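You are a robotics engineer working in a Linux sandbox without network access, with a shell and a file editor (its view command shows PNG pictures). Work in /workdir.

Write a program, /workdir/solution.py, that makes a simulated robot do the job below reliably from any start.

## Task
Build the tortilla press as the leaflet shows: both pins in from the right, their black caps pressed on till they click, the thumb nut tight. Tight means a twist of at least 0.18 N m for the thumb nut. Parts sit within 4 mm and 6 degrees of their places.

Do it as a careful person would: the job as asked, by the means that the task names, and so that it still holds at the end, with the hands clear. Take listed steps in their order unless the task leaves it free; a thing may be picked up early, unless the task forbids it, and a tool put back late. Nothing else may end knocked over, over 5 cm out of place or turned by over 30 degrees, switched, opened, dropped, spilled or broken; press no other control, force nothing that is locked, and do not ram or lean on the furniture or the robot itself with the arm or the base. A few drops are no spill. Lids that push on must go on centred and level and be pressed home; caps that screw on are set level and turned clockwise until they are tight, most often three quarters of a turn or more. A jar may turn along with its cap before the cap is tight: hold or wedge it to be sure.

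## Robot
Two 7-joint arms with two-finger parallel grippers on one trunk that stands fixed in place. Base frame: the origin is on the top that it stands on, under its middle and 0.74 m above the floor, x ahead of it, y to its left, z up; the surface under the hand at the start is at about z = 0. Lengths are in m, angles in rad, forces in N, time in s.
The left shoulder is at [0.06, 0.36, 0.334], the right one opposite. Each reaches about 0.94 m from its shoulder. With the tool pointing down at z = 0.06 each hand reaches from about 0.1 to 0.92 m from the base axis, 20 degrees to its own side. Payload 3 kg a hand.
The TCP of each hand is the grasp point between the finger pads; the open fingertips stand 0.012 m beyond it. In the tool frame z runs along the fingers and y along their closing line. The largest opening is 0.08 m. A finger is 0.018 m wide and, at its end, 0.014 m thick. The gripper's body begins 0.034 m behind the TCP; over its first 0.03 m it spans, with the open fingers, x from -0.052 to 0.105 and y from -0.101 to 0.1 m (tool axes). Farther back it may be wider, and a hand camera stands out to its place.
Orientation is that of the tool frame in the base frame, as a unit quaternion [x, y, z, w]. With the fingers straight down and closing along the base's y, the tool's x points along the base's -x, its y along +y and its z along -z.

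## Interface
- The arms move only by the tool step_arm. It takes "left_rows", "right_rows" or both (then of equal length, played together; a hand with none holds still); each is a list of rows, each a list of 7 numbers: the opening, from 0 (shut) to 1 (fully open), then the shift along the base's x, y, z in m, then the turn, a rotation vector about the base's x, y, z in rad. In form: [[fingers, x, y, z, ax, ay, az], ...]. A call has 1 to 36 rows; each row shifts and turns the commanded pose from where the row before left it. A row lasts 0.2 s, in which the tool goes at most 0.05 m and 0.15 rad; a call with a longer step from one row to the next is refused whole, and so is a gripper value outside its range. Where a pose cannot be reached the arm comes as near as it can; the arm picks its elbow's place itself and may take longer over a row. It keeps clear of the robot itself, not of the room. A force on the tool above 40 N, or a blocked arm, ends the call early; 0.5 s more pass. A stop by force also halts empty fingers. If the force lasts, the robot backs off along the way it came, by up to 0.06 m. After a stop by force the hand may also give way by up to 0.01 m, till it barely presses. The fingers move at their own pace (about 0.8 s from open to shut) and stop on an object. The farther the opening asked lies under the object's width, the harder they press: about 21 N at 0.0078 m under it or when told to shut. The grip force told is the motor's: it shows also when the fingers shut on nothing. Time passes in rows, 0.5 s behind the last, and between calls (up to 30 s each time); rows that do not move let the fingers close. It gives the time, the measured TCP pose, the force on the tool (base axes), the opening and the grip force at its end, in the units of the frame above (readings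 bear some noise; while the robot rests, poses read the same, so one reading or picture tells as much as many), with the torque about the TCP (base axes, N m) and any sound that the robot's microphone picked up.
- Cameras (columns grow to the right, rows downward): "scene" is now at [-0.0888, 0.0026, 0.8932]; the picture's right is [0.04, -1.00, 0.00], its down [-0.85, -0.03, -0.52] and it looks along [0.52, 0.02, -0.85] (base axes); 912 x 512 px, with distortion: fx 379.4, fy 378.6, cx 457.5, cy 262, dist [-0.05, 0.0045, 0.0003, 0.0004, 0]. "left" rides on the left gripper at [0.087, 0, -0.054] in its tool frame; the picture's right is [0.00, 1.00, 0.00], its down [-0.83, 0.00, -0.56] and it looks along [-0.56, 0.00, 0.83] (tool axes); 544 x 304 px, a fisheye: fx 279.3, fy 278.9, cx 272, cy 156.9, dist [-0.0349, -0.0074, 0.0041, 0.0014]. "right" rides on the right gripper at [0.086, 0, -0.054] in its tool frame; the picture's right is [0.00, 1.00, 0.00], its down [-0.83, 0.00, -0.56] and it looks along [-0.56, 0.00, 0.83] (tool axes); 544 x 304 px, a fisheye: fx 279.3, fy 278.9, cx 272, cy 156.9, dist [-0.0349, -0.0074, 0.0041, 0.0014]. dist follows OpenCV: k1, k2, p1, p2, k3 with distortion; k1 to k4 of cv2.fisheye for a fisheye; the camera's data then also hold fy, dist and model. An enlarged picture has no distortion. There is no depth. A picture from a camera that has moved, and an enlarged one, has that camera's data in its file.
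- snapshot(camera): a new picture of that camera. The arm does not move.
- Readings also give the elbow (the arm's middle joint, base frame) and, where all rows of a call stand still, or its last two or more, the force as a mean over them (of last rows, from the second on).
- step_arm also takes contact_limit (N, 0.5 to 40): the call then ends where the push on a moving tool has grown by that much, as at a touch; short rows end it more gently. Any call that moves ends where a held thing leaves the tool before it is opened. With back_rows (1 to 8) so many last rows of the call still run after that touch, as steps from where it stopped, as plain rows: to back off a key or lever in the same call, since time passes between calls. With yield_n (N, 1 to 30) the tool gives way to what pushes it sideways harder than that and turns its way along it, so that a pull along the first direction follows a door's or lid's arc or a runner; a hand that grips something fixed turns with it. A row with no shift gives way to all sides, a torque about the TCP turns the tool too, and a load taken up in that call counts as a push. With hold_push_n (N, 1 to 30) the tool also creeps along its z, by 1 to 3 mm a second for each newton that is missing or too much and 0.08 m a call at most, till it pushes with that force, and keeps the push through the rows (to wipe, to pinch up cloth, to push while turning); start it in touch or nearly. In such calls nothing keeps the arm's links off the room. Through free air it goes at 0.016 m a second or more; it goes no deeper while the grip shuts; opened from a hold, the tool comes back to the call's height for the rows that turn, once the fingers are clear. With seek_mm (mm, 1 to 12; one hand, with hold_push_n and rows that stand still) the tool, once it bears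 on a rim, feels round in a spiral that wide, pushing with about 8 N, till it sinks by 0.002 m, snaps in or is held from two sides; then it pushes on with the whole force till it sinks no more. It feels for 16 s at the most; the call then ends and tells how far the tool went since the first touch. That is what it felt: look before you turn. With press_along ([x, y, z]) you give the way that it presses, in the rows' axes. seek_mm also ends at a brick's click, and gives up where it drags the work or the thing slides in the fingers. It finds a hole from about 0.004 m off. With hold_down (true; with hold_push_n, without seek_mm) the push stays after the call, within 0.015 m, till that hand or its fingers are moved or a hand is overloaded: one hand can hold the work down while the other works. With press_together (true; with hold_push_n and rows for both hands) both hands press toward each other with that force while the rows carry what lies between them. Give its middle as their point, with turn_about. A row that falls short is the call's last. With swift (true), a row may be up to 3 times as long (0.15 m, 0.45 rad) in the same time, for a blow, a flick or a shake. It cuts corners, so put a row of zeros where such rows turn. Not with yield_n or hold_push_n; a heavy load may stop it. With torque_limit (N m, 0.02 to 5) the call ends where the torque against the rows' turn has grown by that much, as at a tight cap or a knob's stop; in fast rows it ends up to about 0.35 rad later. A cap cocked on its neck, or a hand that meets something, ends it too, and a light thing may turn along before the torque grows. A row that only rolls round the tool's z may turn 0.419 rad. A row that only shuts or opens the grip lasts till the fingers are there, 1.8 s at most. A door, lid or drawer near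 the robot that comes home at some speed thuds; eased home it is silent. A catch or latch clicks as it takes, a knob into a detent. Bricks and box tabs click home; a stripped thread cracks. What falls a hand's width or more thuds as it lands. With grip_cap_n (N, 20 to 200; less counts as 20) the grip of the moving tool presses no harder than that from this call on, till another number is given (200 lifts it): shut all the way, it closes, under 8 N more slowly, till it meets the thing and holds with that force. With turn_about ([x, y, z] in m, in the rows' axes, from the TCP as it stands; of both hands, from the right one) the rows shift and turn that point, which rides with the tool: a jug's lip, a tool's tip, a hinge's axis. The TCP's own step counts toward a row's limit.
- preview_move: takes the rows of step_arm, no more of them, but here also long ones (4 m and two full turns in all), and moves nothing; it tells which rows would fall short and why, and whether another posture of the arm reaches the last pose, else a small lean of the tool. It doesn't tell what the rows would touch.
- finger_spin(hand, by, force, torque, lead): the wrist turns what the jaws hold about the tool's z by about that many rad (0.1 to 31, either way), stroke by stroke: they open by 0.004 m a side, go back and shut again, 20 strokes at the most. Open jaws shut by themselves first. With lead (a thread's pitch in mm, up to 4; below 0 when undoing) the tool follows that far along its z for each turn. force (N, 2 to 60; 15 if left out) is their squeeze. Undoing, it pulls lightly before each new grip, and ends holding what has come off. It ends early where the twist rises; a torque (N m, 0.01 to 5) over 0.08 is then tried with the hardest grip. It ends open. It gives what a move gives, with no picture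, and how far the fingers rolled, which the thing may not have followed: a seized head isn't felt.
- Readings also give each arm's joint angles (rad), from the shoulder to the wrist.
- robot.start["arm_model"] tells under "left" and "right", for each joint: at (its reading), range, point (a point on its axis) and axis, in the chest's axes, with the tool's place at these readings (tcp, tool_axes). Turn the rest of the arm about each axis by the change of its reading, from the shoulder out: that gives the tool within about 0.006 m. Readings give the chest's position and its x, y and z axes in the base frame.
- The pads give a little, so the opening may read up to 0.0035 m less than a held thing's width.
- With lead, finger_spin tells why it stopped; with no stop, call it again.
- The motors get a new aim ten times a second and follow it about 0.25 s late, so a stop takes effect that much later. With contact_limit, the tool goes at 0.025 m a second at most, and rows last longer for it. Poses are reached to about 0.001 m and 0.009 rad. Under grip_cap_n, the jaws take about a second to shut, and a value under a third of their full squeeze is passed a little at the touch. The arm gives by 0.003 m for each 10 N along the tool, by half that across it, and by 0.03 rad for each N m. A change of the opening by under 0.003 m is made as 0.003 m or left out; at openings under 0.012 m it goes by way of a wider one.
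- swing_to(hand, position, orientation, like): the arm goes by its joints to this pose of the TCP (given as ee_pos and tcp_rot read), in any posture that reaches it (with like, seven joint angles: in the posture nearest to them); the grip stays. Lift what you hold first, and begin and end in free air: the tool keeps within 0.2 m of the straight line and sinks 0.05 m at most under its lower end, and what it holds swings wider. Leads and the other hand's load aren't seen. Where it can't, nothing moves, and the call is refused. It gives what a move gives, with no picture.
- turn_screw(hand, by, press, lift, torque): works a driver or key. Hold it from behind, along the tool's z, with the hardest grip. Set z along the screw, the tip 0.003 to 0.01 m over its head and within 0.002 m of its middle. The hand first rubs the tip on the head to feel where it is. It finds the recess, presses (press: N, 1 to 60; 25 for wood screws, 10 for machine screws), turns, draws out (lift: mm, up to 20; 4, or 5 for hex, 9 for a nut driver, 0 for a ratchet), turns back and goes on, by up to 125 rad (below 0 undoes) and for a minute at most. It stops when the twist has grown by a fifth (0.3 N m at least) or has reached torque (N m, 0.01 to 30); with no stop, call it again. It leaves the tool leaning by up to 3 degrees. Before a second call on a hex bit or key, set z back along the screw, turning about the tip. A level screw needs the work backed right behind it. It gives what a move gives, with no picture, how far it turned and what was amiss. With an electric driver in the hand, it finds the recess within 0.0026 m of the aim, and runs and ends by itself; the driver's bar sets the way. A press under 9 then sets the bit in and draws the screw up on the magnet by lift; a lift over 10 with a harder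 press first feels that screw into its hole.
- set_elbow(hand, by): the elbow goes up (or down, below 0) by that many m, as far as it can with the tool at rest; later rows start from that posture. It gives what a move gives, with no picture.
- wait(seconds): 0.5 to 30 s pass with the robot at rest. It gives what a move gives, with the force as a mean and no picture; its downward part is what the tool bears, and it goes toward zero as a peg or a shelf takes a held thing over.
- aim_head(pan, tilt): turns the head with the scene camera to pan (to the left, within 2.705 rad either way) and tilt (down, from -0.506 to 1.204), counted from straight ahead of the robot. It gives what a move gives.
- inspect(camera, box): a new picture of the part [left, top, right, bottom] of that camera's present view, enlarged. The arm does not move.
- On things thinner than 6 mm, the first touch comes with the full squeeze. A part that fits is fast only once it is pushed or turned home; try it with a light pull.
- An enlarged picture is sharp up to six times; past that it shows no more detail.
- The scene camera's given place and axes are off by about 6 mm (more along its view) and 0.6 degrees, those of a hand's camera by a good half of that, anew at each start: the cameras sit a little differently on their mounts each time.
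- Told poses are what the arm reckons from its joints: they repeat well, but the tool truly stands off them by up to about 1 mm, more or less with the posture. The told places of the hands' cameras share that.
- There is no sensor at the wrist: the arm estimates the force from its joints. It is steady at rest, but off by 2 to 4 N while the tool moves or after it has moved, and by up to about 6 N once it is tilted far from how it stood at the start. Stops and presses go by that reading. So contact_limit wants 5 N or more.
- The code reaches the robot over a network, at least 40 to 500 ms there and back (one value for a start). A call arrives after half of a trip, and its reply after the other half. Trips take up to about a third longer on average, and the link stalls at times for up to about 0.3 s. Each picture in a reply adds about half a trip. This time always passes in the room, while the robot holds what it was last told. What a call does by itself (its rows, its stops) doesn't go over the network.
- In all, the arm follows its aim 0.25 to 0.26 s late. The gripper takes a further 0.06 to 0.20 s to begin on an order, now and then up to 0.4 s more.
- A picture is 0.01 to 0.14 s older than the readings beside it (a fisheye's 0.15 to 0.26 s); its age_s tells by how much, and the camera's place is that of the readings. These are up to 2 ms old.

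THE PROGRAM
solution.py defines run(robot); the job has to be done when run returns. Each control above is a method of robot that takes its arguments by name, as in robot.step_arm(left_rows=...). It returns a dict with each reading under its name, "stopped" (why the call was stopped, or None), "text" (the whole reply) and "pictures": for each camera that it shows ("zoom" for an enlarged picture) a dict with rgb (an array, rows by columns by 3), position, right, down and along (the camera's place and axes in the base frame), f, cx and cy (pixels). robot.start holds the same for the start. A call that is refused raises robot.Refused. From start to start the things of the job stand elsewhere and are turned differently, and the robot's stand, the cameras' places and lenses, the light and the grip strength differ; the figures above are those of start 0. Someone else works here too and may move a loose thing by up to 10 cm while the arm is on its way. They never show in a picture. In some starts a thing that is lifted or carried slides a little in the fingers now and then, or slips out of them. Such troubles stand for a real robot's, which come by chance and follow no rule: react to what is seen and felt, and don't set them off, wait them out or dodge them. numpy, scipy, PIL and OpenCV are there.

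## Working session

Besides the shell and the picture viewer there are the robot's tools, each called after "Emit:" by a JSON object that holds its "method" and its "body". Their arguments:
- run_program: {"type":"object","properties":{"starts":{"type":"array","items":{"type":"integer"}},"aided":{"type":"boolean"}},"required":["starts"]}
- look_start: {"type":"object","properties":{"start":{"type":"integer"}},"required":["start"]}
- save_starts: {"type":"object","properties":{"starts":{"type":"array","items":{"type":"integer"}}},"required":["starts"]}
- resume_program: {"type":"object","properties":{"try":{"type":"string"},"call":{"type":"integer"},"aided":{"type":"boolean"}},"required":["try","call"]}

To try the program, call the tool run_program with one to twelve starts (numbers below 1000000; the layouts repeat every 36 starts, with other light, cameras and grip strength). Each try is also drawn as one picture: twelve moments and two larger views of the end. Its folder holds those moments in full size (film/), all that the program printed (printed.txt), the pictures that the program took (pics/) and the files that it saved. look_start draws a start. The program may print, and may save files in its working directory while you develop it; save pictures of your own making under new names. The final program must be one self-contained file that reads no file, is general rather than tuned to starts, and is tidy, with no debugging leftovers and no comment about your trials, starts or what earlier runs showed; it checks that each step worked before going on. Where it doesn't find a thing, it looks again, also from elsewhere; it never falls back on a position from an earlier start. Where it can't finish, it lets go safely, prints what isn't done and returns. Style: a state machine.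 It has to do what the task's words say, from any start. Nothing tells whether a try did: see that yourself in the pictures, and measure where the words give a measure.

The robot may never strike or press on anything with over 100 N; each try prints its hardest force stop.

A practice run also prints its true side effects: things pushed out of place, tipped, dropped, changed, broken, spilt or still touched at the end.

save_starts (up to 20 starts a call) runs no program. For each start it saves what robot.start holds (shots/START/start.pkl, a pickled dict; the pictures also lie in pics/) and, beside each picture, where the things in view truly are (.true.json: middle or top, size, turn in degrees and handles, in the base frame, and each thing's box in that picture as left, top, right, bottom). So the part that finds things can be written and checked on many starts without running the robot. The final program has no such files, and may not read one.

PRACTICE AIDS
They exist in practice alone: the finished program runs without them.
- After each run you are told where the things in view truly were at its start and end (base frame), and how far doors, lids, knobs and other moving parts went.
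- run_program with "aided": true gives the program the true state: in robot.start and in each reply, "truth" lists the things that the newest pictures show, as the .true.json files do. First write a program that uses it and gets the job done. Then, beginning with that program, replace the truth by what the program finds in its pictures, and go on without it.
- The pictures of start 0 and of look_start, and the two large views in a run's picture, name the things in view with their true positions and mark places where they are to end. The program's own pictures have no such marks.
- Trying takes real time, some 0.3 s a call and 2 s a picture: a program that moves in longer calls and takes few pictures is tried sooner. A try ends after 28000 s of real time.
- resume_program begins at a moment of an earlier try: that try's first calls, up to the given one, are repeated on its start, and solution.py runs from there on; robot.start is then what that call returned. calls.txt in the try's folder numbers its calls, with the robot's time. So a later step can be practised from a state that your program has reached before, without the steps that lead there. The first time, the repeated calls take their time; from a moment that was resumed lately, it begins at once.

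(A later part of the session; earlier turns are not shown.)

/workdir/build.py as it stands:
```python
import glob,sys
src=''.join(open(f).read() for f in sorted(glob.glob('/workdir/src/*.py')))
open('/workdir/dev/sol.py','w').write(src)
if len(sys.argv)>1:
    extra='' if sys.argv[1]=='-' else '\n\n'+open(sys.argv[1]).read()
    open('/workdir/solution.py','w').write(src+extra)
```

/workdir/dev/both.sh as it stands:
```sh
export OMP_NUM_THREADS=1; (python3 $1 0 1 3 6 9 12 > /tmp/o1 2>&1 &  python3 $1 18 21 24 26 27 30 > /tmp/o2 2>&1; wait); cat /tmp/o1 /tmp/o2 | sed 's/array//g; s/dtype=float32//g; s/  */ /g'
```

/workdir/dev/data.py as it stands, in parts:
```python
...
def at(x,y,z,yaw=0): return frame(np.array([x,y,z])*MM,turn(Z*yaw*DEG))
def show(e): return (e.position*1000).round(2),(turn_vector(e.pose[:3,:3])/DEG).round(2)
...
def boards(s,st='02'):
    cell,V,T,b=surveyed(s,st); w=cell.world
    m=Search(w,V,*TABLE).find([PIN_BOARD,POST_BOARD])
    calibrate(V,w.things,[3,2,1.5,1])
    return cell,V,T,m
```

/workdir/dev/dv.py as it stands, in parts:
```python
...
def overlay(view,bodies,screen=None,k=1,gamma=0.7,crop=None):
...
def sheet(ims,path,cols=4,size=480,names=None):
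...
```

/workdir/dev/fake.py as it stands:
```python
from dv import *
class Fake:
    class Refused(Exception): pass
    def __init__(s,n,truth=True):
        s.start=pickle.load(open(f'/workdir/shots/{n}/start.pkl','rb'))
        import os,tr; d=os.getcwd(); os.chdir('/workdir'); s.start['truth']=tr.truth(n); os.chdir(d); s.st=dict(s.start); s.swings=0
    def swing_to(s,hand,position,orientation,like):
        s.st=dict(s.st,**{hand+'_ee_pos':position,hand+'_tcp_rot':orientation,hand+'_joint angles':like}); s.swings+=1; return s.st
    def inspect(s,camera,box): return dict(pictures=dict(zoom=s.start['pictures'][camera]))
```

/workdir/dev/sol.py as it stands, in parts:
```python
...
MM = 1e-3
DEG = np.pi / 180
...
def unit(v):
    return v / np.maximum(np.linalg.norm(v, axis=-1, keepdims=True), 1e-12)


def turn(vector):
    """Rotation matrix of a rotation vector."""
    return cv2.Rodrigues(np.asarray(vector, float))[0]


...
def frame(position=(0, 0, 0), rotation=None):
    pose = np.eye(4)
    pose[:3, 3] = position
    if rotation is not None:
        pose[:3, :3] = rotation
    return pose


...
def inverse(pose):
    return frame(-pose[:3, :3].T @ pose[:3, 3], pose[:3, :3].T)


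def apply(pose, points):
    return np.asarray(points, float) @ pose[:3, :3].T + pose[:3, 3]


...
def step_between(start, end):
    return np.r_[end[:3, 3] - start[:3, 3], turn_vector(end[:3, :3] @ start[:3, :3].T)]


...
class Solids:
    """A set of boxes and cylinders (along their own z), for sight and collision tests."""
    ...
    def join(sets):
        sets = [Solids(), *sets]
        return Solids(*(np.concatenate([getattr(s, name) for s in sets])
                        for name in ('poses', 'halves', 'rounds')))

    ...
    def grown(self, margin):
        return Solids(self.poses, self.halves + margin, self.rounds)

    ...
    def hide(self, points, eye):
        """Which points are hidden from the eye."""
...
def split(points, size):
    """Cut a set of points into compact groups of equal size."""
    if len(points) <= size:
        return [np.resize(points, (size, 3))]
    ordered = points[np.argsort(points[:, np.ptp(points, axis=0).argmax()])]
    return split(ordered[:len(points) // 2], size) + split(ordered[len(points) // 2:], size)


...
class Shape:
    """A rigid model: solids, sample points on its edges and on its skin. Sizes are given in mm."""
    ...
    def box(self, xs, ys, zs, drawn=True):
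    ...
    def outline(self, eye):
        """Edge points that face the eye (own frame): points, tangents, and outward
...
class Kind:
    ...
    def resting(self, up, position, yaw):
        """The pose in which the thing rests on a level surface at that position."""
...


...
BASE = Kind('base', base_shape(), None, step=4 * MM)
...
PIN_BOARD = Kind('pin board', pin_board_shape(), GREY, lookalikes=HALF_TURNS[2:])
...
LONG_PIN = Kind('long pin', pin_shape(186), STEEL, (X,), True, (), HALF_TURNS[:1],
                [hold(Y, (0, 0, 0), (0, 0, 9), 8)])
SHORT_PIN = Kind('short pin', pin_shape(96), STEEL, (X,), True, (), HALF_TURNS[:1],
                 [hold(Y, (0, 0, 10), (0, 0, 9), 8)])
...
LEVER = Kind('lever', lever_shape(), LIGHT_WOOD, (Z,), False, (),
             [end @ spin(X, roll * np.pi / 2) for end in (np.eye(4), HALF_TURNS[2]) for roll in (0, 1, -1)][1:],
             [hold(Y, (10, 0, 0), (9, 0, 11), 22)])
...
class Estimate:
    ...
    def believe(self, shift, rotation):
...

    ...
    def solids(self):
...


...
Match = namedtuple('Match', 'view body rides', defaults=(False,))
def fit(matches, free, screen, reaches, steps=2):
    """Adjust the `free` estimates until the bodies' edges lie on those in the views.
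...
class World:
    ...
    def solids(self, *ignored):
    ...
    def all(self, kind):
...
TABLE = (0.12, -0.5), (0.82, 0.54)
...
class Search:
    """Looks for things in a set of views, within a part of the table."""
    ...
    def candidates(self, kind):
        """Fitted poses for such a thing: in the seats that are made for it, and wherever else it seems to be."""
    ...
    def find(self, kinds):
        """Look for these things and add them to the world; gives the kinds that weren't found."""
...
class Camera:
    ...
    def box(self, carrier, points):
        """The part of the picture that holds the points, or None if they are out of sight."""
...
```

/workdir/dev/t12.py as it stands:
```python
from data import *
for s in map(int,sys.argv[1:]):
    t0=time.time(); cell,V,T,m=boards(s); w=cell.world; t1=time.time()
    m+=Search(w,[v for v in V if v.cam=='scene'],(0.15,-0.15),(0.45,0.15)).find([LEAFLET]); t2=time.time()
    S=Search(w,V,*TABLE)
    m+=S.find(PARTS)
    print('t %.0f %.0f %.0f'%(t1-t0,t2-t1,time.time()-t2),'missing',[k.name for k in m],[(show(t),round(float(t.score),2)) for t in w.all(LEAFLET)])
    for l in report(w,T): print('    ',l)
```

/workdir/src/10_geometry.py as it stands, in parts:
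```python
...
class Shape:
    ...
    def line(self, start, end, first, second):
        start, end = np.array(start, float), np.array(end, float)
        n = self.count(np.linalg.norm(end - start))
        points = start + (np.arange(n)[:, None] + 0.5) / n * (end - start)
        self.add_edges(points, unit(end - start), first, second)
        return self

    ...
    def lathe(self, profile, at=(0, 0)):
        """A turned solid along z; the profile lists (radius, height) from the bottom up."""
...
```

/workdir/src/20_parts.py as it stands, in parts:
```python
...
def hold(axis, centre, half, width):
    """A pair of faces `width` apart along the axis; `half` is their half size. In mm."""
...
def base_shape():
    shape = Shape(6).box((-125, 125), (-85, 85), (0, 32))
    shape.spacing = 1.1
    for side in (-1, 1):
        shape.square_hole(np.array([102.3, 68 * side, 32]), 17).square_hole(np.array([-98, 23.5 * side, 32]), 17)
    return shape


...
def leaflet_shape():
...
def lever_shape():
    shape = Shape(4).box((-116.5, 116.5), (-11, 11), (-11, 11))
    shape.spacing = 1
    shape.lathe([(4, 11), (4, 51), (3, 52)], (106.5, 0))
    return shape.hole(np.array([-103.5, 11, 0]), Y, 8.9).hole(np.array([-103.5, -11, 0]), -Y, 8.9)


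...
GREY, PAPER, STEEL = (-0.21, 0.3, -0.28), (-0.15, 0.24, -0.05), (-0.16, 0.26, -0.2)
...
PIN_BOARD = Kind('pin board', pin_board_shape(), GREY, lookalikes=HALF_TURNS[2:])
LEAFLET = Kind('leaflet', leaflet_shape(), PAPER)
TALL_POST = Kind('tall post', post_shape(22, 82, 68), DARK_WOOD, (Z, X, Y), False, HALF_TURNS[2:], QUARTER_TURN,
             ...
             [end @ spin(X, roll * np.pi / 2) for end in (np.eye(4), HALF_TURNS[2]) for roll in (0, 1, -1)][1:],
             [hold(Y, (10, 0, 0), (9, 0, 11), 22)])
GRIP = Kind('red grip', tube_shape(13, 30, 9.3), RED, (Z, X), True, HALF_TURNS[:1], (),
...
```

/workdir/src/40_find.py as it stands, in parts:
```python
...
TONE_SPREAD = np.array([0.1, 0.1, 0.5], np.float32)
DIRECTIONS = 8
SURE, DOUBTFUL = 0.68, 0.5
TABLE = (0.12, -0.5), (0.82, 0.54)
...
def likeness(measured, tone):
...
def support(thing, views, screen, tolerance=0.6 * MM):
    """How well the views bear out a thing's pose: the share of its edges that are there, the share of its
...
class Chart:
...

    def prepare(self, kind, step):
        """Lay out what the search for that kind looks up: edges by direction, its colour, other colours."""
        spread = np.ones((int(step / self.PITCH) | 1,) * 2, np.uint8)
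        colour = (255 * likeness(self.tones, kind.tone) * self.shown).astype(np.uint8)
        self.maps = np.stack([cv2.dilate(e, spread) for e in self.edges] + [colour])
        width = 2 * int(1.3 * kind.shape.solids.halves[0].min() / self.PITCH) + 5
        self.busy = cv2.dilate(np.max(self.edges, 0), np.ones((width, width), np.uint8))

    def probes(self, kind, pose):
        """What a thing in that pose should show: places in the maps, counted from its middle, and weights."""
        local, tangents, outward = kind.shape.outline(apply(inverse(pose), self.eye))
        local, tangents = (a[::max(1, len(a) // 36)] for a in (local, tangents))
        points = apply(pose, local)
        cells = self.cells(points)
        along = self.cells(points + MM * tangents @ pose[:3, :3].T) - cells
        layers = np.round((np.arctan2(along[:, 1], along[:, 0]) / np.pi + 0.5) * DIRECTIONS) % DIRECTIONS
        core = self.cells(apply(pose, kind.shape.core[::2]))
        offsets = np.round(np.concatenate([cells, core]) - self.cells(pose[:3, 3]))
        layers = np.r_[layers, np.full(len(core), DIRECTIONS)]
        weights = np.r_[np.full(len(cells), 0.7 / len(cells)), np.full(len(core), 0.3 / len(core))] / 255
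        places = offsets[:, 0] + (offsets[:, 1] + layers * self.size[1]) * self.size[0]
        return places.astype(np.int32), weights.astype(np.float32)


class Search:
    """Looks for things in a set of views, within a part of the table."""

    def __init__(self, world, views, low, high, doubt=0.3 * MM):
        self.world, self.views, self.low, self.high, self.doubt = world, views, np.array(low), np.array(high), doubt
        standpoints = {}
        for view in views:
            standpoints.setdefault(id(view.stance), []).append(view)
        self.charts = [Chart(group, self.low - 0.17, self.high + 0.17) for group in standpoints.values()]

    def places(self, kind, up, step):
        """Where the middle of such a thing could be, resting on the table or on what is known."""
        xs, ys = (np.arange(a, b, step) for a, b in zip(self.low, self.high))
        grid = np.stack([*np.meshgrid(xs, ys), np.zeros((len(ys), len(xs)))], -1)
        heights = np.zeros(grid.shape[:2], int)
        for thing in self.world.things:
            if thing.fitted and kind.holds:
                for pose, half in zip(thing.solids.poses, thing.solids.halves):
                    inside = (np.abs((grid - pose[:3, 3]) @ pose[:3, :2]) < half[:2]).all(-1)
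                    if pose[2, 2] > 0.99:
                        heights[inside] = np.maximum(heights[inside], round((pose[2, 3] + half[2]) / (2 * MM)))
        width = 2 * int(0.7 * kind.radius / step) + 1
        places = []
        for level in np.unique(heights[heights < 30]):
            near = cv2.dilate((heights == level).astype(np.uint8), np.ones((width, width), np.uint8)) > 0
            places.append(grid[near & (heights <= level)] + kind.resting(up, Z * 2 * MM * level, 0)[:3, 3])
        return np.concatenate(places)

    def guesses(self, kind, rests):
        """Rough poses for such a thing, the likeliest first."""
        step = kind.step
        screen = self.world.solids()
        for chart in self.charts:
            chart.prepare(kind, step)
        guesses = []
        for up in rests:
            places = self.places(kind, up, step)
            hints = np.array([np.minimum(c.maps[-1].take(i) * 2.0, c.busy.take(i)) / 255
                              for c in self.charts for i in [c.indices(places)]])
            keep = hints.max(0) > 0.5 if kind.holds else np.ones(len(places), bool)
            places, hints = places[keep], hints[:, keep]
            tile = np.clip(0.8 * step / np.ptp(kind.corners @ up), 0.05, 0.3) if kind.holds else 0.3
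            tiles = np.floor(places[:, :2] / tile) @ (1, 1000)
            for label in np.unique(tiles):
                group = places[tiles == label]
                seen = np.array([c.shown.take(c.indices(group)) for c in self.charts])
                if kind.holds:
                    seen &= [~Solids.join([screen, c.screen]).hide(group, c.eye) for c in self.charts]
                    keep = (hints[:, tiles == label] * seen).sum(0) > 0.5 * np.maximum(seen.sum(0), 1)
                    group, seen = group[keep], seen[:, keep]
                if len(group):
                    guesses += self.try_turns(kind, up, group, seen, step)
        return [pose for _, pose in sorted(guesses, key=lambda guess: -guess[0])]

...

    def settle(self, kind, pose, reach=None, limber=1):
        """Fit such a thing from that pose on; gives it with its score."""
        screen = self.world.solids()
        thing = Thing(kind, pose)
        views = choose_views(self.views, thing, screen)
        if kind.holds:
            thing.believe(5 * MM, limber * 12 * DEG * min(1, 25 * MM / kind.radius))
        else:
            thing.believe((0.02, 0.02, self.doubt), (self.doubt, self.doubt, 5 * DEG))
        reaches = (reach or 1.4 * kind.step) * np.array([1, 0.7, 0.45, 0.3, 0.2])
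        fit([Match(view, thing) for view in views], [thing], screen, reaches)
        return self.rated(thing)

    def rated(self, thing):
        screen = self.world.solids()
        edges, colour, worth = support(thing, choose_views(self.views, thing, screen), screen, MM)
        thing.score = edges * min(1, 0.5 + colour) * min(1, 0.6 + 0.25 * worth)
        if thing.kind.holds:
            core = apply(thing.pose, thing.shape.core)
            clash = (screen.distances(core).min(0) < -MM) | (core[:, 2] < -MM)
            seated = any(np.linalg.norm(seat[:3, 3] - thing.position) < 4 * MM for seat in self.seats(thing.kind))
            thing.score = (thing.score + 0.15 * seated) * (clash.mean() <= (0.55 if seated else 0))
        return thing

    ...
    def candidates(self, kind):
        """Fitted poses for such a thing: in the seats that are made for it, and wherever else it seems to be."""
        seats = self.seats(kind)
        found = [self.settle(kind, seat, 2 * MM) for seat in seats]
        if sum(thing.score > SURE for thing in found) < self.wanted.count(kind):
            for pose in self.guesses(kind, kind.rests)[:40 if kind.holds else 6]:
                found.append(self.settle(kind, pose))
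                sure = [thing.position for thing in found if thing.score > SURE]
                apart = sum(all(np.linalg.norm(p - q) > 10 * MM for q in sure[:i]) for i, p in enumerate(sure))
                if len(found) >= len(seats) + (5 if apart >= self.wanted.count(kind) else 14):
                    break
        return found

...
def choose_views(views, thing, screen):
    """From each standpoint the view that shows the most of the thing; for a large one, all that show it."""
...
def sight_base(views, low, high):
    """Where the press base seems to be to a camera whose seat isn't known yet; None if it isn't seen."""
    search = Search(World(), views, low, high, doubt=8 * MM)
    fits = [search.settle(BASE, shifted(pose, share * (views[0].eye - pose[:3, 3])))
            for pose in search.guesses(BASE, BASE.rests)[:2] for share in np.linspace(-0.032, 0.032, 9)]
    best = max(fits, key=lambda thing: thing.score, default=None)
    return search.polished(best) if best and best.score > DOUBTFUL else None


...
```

View /workdir/v/a.png

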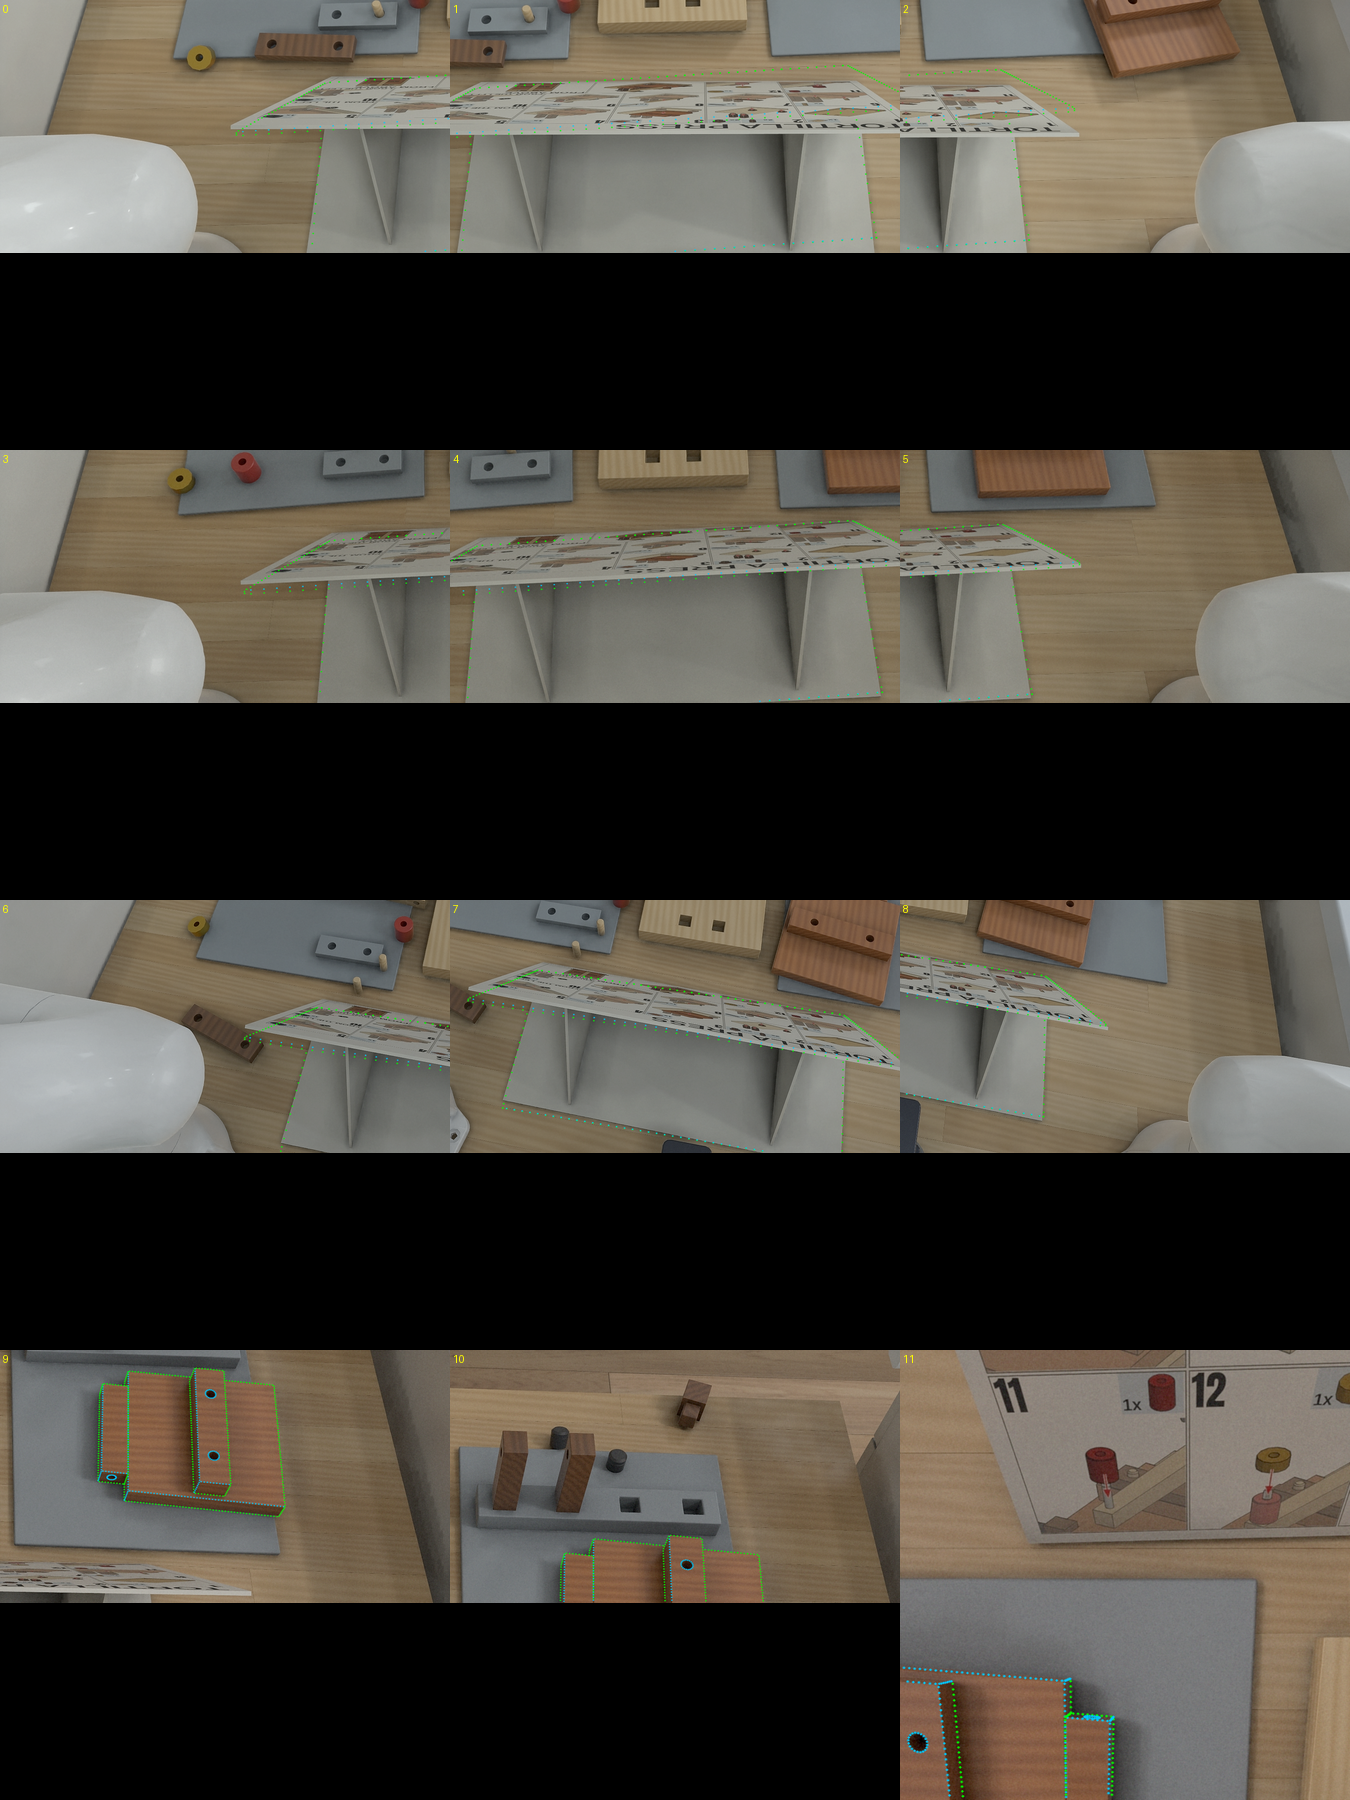

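```bash
cd /workdir && python3 - <<'E'
p='src/20_parts.py'; s=open(p).read()
s=s.replace("Shape(4).box((-116.5, 116.5), (-11, 11), (-11, 11))","Shape(4).box((-116.8, 116.8), (-11, 11), (-11, 11))")
s=s.replace("[(4, 11), (4, 51), (3, 52)], (106.5, 0)","[(3.8, 11), (3.8, 51.3), (2.8, 52.3)], (102.7, 0)").replace("-103.5","-104.1")
s=s.replace("leaflet_shape(), PAPER)","leaflet_shape(), PAPER, step=6 * MM)")
open(p,'w').write(s)
p='src/40_find.py'; s=open(p).read()
i=s.index("        if kind.holds:\n            thing.believe(5"); j=s.index("        return self.rated(thing)")
s=s[:i]+'''        matches, reach = [Match(view, thing) for view in views], reach or 1.4 * kind.step
        thing.believe((0.02, 0.02, self.doubt), (self.doubt, self.doubt, 10 * DEG))
        fit(matches, [thing], screen, reach * np.array([1, 0.7]))
        if kind.holds:
            thing.believe(3 * MM, limber * 12 * DEG * min(1, 25 * MM / kind.radius))
        fit(matches, [thing], screen, reach * np.array([0.6, 0.4, 0.28, 0.2]))
'''+s[j:]
s=s.replace("doubt=0.3 * MM","doubt=0.01 * MM")
open(p,'w').write(s)
E
python3 build.py; cd dev; sh both.sh t12.py
```

```text
0 [0.88, 0.78, 0.73, 0.72, 0.73] t 19 1 45 missing [] [((([350.56, -15.13, -0. ]), ([-0. , -0. , 1.36])), 0.6)]
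 leaflet 0.60 at [351. -15. -0.] d=None tilt 0/None
 lever 0.71 at [549. 290. 17.] d=[-21.2 -0.2 -21.6] tilt 91/0
 cap 0.79 at [ 715. -198. 12.] d=[-0.1 -0.9 0. ] tilt 2/22
 plate 0.57 at [ 494. -310. 17.] d=[ -3.7 -33.6 1.1] tilt 0/0
1 [0.9, 0.79, 0.72, 0.73, 0.74] t 18 1 40 missing ['leaflet'] []
 red grip 0.83 at [205. 275. 15.] d=[1.5 3. 0.3] tilt 2/0
 thumb nut 0.93 at [342. 400. 13.] d=[2.4 1.8 0.9] tilt 1/0
3 [0.88, 0.77, 0.73, 0.71, 0.7] t 26 1 45 missing ['leaflet'] []
6 [0.88, 0.78, 0.72, 0.72, 0.74] t 20 1 35 missing [] [((([294.75, 26.36, -0. ]), ([-0. , 0. , 1.32])), 0.52)]
 leaflet 0.52 at [295. 26. -0.] d=None tilt 0/None
 dowel 0.61 at [209. 264. 19.] d=[-0.9 -0.2 0.8] tilt 2/0
9 [0.87, 0.77, 0.72, 0.71, 0.74] t 19 1 45 missing ['leaflet'] []
 lever 0.64 at [499. 310. 17.] d=[ 19.9 20.1 -20.3] tilt 89/0
12 [0.89, 0.78, 0.72, 0.73, 0.74] t 20 1 41 missing ['dowel'] [((([297.71, 24.76, 0. ]), ([-0. , -0. , 0.58])), 0.5)]
 leaflet 0.50 at [298. 25. 0.] d=None tilt 0/None
18 [0.92, 0.78, 0.73, 0.72, 0.73] t 17 1 40 missing [] [((([347.48, 24.32, 0. ]), ([ 0. , 0. , -0.07])), 0.57)]
 leaflet 0.57 at [347. 24. 0.] d=None tilt 0/None
21 [0.87, 0.78, 0.73, 0.72, 0.77] t 24 1 48 missing ['leaflet'] []
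 plate 0.61 at [ 392. -356. 17.] d=[-0.8 2.6 2.1] tilt 2/3
24 [0.86, 0.77, 0.71, 0.72, 0.75] t 26 1 51 missing ['dowel'] [((([303.48, 30.78, 0. ]), ([-0. , -0. , 0.83])), 0.6)]
 leaflet 0.60 at [303. 31. 0.] d=None tilt 0/None
 cap 0.81 at [ 656. -369. 11.] d=[ 1.5 -2.8 -1.3] tilt 14/21
 long pin 0.67 at [630. 300. 25.] d=[ 1.7 -0.3 2.8] tilt 91/90
 lever 0.61 at [526. 315. 17.] d=[ 17.5 32.1 -20.2] tilt 89/0
26 [0.92, 0.78, 0.73, 0.7, 0.69] t 23 1 41 missing [] [((([299.37, 66.59, 0. ]), ([-0. , -0. , 1.88])), 0.52)]
 leaflet 0.52 at [299. 67. 0.] d=None tilt 0/None
27 [0.87, 0.78, 0.73, 0.73, 0.73] t 26 1 25 missing [] [((([298.27, 22.73, 0. ]), ([ 0. , -0. , 0.4])), 0.61)]
 pin board 0.61 at [490. 285. -1.] d=[-0.5 1.4 -1.4] tilt 0/0
30 [0.93, 0.79, 0.74, 0.73, 0.74] t 25 1 47 missing ['leaflet'] []
 lever 0.70 at [478. 225. 17.] d=[ -1.8 -14.7 -0.2] tilt 1/0
```

```bash
cd /workdir && python3 - <<'E'
p='src/40_find.py'; s=open(p).read()
i=s.index("    def prepare(self, kind, step):"); j=s.index("class Search:")
s=s[:i]+'''    def prepare(self, kind, step):
        """Lay out what the search for that kind looks up: edges by direction, then its colour."""
        spread = np.ones((max(int(step / self.PITCH) | 1, 3),) * 2, np.uint8)
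        colour = (255 * likeness(self.tones, kind.tone) * self.shown).astype(np.uint8)
        self.maps = np.stack([cv2.dilate(e, spread) for e in self.edges] + [colour])

    def hints(self, kind, places):
        """How much each place looks like such a thing, by its colour and by edges near it."""
        width = 2 * int(1.3 * kind.shape.solids.halves[0].min() / self.PITCH) + 5
        busy = cv2.dilate(np.max(self.edges, 0), np.ones((width, width), np.uint8))
        indices = self.indices(places)
        return np.minimum(self.maps[-1].take(indices) * 2.0, busy.take(indices)) / 255

    def scores(self, kind, places, rotations, thorough):
        """How well such a thing would match in each turn (rows) at each place (columns)."""
        middle, indices = places.mean(0), self.indices(places)[:, None]
        scores = []
        for rotation in rotations:
            pose = frame(middle, rotation)
            if not (thorough and scores):
                eye = apply(inverse(pose), self.eye)
                local, tangents, _ = kind.shape.outline(eye)
                keep = np.arange(0, len(local), max(1, len(local) // (140 if thorough else 36)))
                if thorough:
                    lifted = local[keep] + 0.4 * MM * unit(eye - local[keep])
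                    keep = keep[~kind.shape.solids.grown(-0.15 * MM).hide(lifted, eye)]
                local = np.concatenate([local[keep], local[keep] + MM * tangents[keep], kind.shape.core[::2], [0 * Z]])
            cells = self.cells(apply(pose, local))
            edge, ahead, core = np.split(cells[:-1] - cells[-1], [len(keep), 2 * len(keep)])
            layers = np.round((np.arctan2(*(ahead - edge).T[::-1]) / np.pi + 0.5) * DIRECTIONS) % DIRECTIONS
            layers = np.r_[layers, np.full(len(core), DIRECTIONS)]
            columns, rows = np.round(np.concatenate([edge, core])).T
            offsets = (columns + (rows + layers * self.size[1]) * self.size[0]).astype(np.int32)
            weights = np.repeat(np.float32([0.7 / len(edge), 0.3 / len(core)]) / 255, [len(edge), len(core)])
            scores.append(self.maps.take(indices + offsets, mode='clip') @ weights)
        return np.array(scores)


'''+s[j:]
i=s.index("    def guesses(self, kind, rests):"); j=s.index("    def settle(")
s=s[:i]+'''    def guesses(self, kind):
        """Rough poses for such a thing, the likeliest first."""
        for chart in self.charts:
            chart.prepare(kind, kind.step)
        rough = sorted((guess for up in kind.rests for guess in self.scan(kind, up)), key=lambda guess: -guess[0])
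        for chart in self.charts:
            chart.prepare(kind, kind.step / 3)
        fine = sorted((self.sharpen(kind, pose) for _, pose in rough[:GUESSES]), key=lambda guess: -guess[0])
        distinct = []
        for _, pose in fine:
            if all(np.abs(step_between(pose, other) / np.repeat([kind.step, 0.3], 3)).max() > 1 for other in distinct):
                distinct.append(pose)
        return distinct

    def seen_from(self, kind, places):
        """For each chart (rows), whether it shows each place."""
        seen = np.array([chart.shown.take(chart.indices(places)) for chart in self.charts])
        if kind.holds:
            screen = self.world.solids()
            seen &= [~Solids.join([screen, chart.screen]).hide(places, chart.eye) for chart in self.charts]
        return seen

    def scores(self, kind, places, rotations, seen, thorough=False):
        scores = np.zeros((len(rotations), len(places)), np.float32)
        for chart, shown in zip(self.charts, seen):
            if shown.any():
                scores[:, shown] += chart.scores(kind, places[shown], rotations, thorough)
        return scores / (seen.sum(0) + 0.3)

    def scan(self, kind, up):
        """The best poses, with their scores, among all places and all turns about the upright."""
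        flat = kind.corners - np.outer(kind.corners @ up, up)
        count = int(np.ceil(2 * np.pi * np.linalg.norm(flat, axis=1).max() / (1.5 * kind.step)))
        yaws = np.arange(1 if kind.turned and up[2] else count) * 2 * np.pi / count
        if any(abs(up @ twin[:3, :3] @ up - 1) < 1e-6 for twin in kind.twins[1:]):
            yaws = yaws[yaws < np.pi]
        rotations = [kind.resting(up, 0 * Z, yaw)[:3, :3] for yaw in yaws]
        places = self.places(kind, up)
        hints = np.array([chart.hints(kind, places) if kind.holds else np.ones(len(places)) for chart in self.charts])
        places, hints = places[hints.max(0) > 0.5], hints[:, hints.max(0) > 0.5]
        tile = np.clip(0.8 * kind.step / np.ptp(kind.corners @ up), 0.05, 0.3) if kind.holds else 0.3
        tiles = np.floor(places[:, :2] / tile) @ (1, 1000)
        for label in np.unique(tiles):
            group = places[tiles == label]
            seen = self.seen_from(kind, group)
            keep = (hints[:, tiles == label] * seen).sum(0) > 0.5 * np.maximum(seen.sum(0), 1)
            scores = self.scores(kind, group[keep], rotations, seen[:, keep])
            for _ in range(3):
                if scores.max(initial=0) > 0.2:
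                    turned, i = np.unravel_index(scores.argmax(), scores.shape)
                    yield scores[turned, i], frame(group[keep][i], rotations[turned])
                    scores[:, np.linalg.norm(group[keep, :2] - group[keep][i, :2], axis=1) < 3 * kind.step] = 0

    def sharpen(self, kind, pose):
        """The best pose close to a rough one, with its score."""
        offsets = np.arange(-4, 5) * kind.step / 3
        places = pose[:3, 3] + np.stack(np.meshgrid(offsets, offsets, [0]), -1).reshape(-1, 3)
        yaws = [0] if kind.turned and abs(pose[2, 2]) > 0.9 else offsets[[4, 1, 2, 3, 5, 6, 7]] * 1.3 / kind.radius
        rotations = [turn(Z * yaw) @ pose[:3, :3] for yaw in yaws]
        seen = self.seen_from(kind, pose[None, :3, 3]).repeat(len(places), 1)
        scores = self.scores(kind, places, rotations, seen, True)
        turned, i = np.unravel_index(scores.argmax(), scores.shape)
        return scores[turned, i], frame(places[i], rotations[turned])

'''+s[j:]
s=s.replace("def places(self, kind, up, step):","def places(self, kind, up):").replace('''        xs, ys = (np.arange(a, b, step) for''','''        xs, ys = (np.arange(a, b, kind.step) for''').replace("int(0.7 * kind.radius / step)","int(0.7 * kind.radius / kind.step)")
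s=s.replace("self.guesses(kind, kind.rests)[:40 if kind.holds else 6]","self.guesses(kind)").replace("search.guesses(BASE, BASE.rests)","search.guesses(BASE)")
s=s.replace("(5 if apart >= self.wanted.count(kind) else 14)","(3 if apart >= self.wanted.count(kind) else 8 if kind.holds else 4)")
s=s.replace("reach or 1.4 * kind.step","reach or 0.5 * kind.step + 2 * MM")
s=s.replace("DIRECTIONS = 8\n","DIRECTIONS, GUESSES = 8, 25\n")
open(p,'w').write(s)
E
python3 build.py; cd dev; sh both.sh t12.py
```

```text
0 [0.88, 0.78, 0.73, 0.72, 0.73] t 15 1 30 missing [] [((([350.56, -15.14, -0. ]), ([ 0. , -0. , 1.36])), 0.6)]
 leaflet 0.60 at [351. -15. -0.] d=None tilt 0/None
 lever 0.70 at [549. 297. 16.] d=[-0.7 7.2 -0.9] tilt 1/0
 cap 0.79 at [ 715. -198. 12.] d=[-0.2 -0.9 0.1] tilt 2/22
1 [0.9, 0.79, 0.72, 0.73, 0.74] t 14 1 26 missing [] [((([295.64, 16.29, 0. ]), ([-0. , 0. , -0.92])), 0.51)]
 leaflet 0.51 at [296. 16. 0.] d=None tilt 0/None
 red grip 0.83 at [205. 275. 15.] d=[1.4 3. 0.3] tilt 2/0
 thumb nut 0.93 at [342. 400. 13.] d=[2.4 1.9 0.9] tilt 1/0
3 [0.88, 0.77, 0.73, 0.71, 0.7] t 14 1 30 missing [] [((([294.95, 21.84, 0. ]), ([-0. , -0. , 0.59])), 0.51)]
 leaflet 0.51 at [295. 22. 0.] d=None tilt 0/None
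 lever 0.65 at [499. 306. 17.] d=[-1.3 15.7 -0.5] tilt 1/0
6 [0.88, None, None, 0.72, 0.74] t 17 1 37 missing ['pin board', 'long pin', 'short pin', 'block', 'red grip', 'dowel'] [((([296.72, 23.34, 0. ]), ([ 0. , -0. , 0.57])), 0.68)]
 thumb nut 0.65 at [331. 394. 4.] d=[ 1.1 3. -7.8] tilt 1/0
 cap 0.63 at [ 618. -208. 15.] d=[ 0. -2.2 -0. ] tilt 77/0
 cap 0.61 at [ 572. -266. 29.] d=[-46. -59.9 14.4] tilt 81/0
 lever 0.56 at [504. 294. 9.] d=[ 3.6 3.8 -8.4] tilt 1/0
 dowel 0.52 at [207. 262. 17.] d=[-2.9 -1.8 -0.7] tilt 5/0
9 [0.87, 0.78, 0.72, 0.71, 0.74] t 17 1 39 missing [] [((([296.06, 24.48, 0. ]), ([-0. , -0. , 0.92])), 0.54)]
 leaflet 0.54 at [296. 24. 0.] d=None tilt 0/None
12 [0.89, 0.78, 0.72, 0.73, 0.74] t 19 1 48 missing ['leaflet', 'dowel'] []
18 [0.92, 0.78, 0.73, 0.72, 0.73] t 14 1 30 missing [] [((([345.34, 24.32, 0. ]), ([ 0. , -0. , -0.08])), 0.53)]
 leaflet 0.53 at [345. 24. 0.] d=None tilt 0/None
21 [0.87, 0.78, 0.73, 0.72, 0.77] t 16 1 29 missing [] [((([291.74, 31. , 0. ]), ([-0. , -0. , -0.04])), 0.54)]
 leaflet 0.54 at [292. 31. 0.] d=None tilt 0/None
24 [0.86, 0.77, 0.71, 0.72, 0.75] t 14 1 30 missing ['dowel'] [((([302.81, 30.29, 0. ]), ([0. , 0. , 1.08])), 0.58)]
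 leaflet 0.58 at [303. 30. 0.] d=None tilt 0/None
 cap 0.81 at [ 656. -369. 11.] d=[ 1.4 -2.7 -1.2] tilt 14/21
26 [0.92, 0.78, 0.73, 0.7, 0.69] t 16 1 33 missing ['leaflet'] []
27 [0.87, 0.78, 0.73, 0.73, 0.73] t 20 1 28 missing [] [((([296.59, 24.07, 0. ]), ([-0. , -0. , 0.98])), 0.53)]
 pin board 0.60 at [489. 285. -1.] d=[-0.5 1.4 -1.5] tilt 0/0
 leaflet 0.53 at [297. 24. 0.] d=None tilt 0/None
30 [0.93, 0.79, 0.74, 0.73, 0.74] t 19 1 44 missing [] [((([291.9 , 23.96, 0. ]), ([-0. , -0. , 0.4])), 0.5)]
 leaflet 0.50 at [292. 24. 0.] d=None tilt 0/None
 lever 0.71 at [477. 223. 17.] d=[ -2. -17. -0.2] tilt 1/0
```

```bash
cd /workdir && python3 - <<'E'
p='src/40_find.py'; s=open(p).read()
s=s.replace('''        for level in np.unique(heights[heights < 30]):
''','''        if self.doubt > MM:
            return np.concatenate([grid.reshape(-1, 3) + Z * self.doubt * k for k in (-1.5, 0, 1.5)])
        for level in np.unique(heights[heights < 30]):
''')
s=s.replace("tiles = np.floor(places[:, :2] / tile) @ (1, 1000)","tiles = np.round(places / (tile, tile, 0.02)) @ (1, 100, 10000)")
s=s.replace("[:2] for share in np.linspace(-0.032, 0.032, 9)]","[:4] for share in (-0.01, 0, 0.01)]")
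s=s.replace("support(thing, choose_views(self.views, thing, screen), screen, MM)","support(thing, choose_views(self.views, thing, screen), screen,\n                                       max(MM, 0.17 * thing.kind.step * (thing.kind is LEAFLET) * 3))")
open(p,'w').write(s)
p='src/10_geometry.py'; s=open(p).read()
s=s.replace("        n = self.count(np.linalg.norm(end - start))\n","        n = int(3.3 * np.sqrt(self.count(np.linalg.norm(end - start))))\n")
open(p,'w').write(s)
p='src/20_parts.py'; s=open(p).read()
s=s.replace('''    shape = Shape(6).box((-125, 125), (-85, 85), (0, 32))
    shape.spacing = 1.1
''','''    shape = Shape(4).box((-125, 125), (-85, 85), (0, 32))
    shape.spacing = 1
''')
s=s.replace('''    shape.spacing = 1
    shape.lathe([(3.8''','''    shape.spacing = 1.5
    shape.lathe([(3.8''')
s=s.replace("[hold(Y, (10, 0, 0), (9, 0, 11), 22)])","[hold(Y, (10, 0, 0), (9, 0, 11), 22)], 6 * MM)")
open(p,'w').write(s)
E
python3 build.py; cd dev; sh both.sh t12.py
```

```text
0 [0.87, 0.78, 0.73, 0.74, 0.74] t 16 1 51 missing [] [((([352.49, -16.56, 0. ]), ([0. , 0. , 0.78])), 0.82)]
 cap 0.79 at [ 715. -198. 12.] d=[-0.1 -1. -0.1] tilt 2/22
 lever 0.55 at [547. 289. 25.] d=[-2.1 -0.5 7.4] tilt 2/0
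1 [0.89, 0.78, 0.72, 0.73, 0.73] t 20 1 49 missing [] [((([293.61, 15.73, 0. ]), ([ 0. , -0. , -0.89])), 0.79)]
 red grip 0.83 at [205. 275. 15.] d=[1.4 3. 0.1] tilt 2/0
 thumb nut 0.93 at [342. 400. 13.] d=[2.4 1.9 0.9] tilt 0/0
3 [0.87, 0.76, 0.73, 0.71, 0.71] t 17 0 43 missing [] [((([293.86, 23.5 , 0. ]), ([ 0. , -0. , 0.16])), 0.78)]
6 [0.87, 0.77, 0.72, 0.73, 0.74] t 14 0 37 missing [] [((([298.68, 24.17, 0. ]), ([-0. , 0. , 0.05])), 0.87)]
 dowel 0.61 at [209. 264. 19.] d=[-0.7 -0. 0.8] tilt 2/0
9 [0.87, 0.76, 0.73, 0.71, 0.74] t 18 1 46 missing [] [((([296.22, 25.06, 0. ]), ([-0., -0., 1.])), 0.78)]
12 [0.89, 0.76, 0.74, 0.74, 0.74] t 17 0 51 missing ['dowel'] [((([296.17, 25.65, 0. ]), ([-0. , -0. , 0.98])), 0.76)]
18 [0.92, 0.77, 0.72, 0.72, 0.72] t 17 1 46 missing [] [((([346.44, 23.69, 0. ]), ([ 0. , 0. , -0.45])), 0.83)]
21 [0.86, 0.76, 0.73, 0.73, 0.76] t 20 1 48 missing [] [((([294.82, 28.53, 0. ]), ([ 0. , 0. , -1.17])), 0.84)]
24 [0.85, 0.75, 0.71, 0.73, 0.74] t 17 0 44 missing ['dowel'] [((([302.86, 30.46, 0. ]), ([0. , 0. , 1.03])), 0.84)]
 cap 0.80 at [ 656. -368. 9.] d=[ 1.3 -2.4 -2.5] tilt 162/21
 long pin 0.62 at [628. 299. 23.] d=[ 0.4 -0.6 1.4] tilt 91/90
26 [0.91, 0.76, 0.74, 0.7, 0.69] t 16 0 43 missing [] [((([297.89, 65.02, 0. ]), ([ 0. , -0. , 1.24])), 0.77)]
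27 [0.87, 0.77, 0.73, 0.74, 0.74] t 23 1 50 missing ['lever'] [((([296.48, 22.21, 0. ]), ([ 0. , -0. , -0.69])), 0.79)]
 pin board 0.55 at [490. 285. -1.] d=[-0.1 0.8 -1.1] tilt 0/0
30 [0.93, 0.77, 0.74, 0.73, 0.74] t 19 1 48 missing [] [((([292.71, 22.84, 0. ]), ([-0. , 0. , -0.46])), 0.82)]
```

```bash
cd /workdir/dev; cat > t14.py <<'E'
from data import *
ims=[]
for s in (27,0):
    cell,V,T,m=boards(s); w=cell.world
    S=Search(w,V,*TABLE); S.find([LONG_PIN,SHORT_PIN]); S.wanted=[LEVER]
    t=[t for t in T if 'lever' in t['name']][0]; print(t)
    print([((g[:3,3]*1000).round(),round(np.degrees(np.arctan2(g[1,0],g[0,0])))) for g in S.guesses(LEVER)[:6]])
    C=S.candidates(LEVER); print([(round(float(c.score),2),show(c)) for c in C][:3])
    b=S.settle(LEVER,at(t['centre'][0]*1000,t['centre'][1]*1000,17,t['yaw']-90)); print(b.score,show(b))
    vs=choose_views(V,b,w.solids()); print([(v.cam,v.name,np.round(support(b,[v],w.solids(),MM),2)) for v in vs])
    ims+=[overlay(v,[b,w.all(PIN_BOARD)[0]],v.screen) for v in (vs[0],vs[-2],vs[-1])]
sheet(ims,'/workdir/v/a.png',3,500)
E
OMP_NUM_THREADS=1 python3 t14.py | sed 's/array//g; s/np.float64//g; s/  */ /g'
```

```text
27 [0.87, 0.77, 0.73, 0.74, 0.74] {'name': 'press lever', 'centre': [0.5, 0.29, 0.038], 'size': [0.022, 0.233, 0.063], 'yaw': 180.0, 'tilt': 0, 'foot_top_z': [0.006, 0.069]}
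[(([498., 290., 29.]), 90), (([472., 96., 43.]), 179), (([468., -54., 43.]), 180), (([470., -38., 43.]), 177), (([474., -30., 43.]), 174), (([458., -54., 43.]), -1)]
[(0.46, (([497.35, 289.22, 28.01]), ([-0.97, 1.36, 89.27]))), (0.28, (([472.09, 95.89, 42.32]), ([ 0.5 , 0.17, 178.81]))), (0.31, (([468.09, -54.94, 42.93]), ([ -0.28, -1.16, -179.89])))]
0.8049623069964786 (([499.78, 290.36, 17.5 ]), ([-0.18, -0.06, 90.24]))
[('scene', 'tile', ([0.82, 0.85, 1. ])), ('scene', 'tile', ([0.91, 0.92, 0.32])), ('left', 'tile0', ([0.77, 0.93, 0.28])), ('left', 'tile0', ([0.73, 0.93, 0.75])), ('left', 'tile0', ([0.71, 0.84, 0.57])), ('left', 'tile2', ([0.9 , 0.95, 0.55])), ('right', 'base2', ([0.87, 0.98, 0.25]))]
0 [0.87, 0.78, 0.73, 0.74, 0.74] {'name': 'press lever', 'centre': [0.55, 0.29, 0.038], 'size': [0.022, 0.233, 0.063], 'yaw': -180.0, 'tilt': 0, 'foot_top_z': [0.006, 0.069]}
[(([546., 288., 29.]), 89), (([540., -74., 11.]), 6), (([520., 94., 43.]), 179), (([550., 276., 17.]), 91), (([ 734., -204., 17.]), -95), (([508., 82., 43.]), -170)]
[(0.56, (([547.18, 289.28, 25.29]), ([ 0.53, 1.31, 89.49]))), (0.0, (([540.02, -72.94, 10.99]), ([ 1.23, -0.51, 5.81]))), (0.31, (([520.35, 94.68, 43.59]), ([ -0.73, -0.02, 178.65])))]
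0.8409642803891728 (([549.4 , 289.62, 16.86]), ([-0.61, -0.25, 89.89]))
[('scene', 'tile', ([0.85, 0.83, 1. ])), ('scene', 'tile', ([0.88, 0.88, 0.25])), ('scene', 'tile', ([0.85, 0.83, 1. ])), ('left', 'tile0', ([0.91, 0.92, 0.8 ])), ('left', 'tile0', ([0.75, 0.83, 0.52])), ('left', 'tile0', ([0.89, 0.91, 0.68])), ('left', 'tile0', ([0.78, 0.82, 0.65])), ('left', 'tile2', ([0.89, 0.93, 0.55])), ('left', 'tile2', ([0.9 , 0.93, 0.68])), ('left', 'tile2', ([0.78, 0.9 , 0.92])), ('right', 'base2', ([0.73, 0.97, 0.35]))]
```

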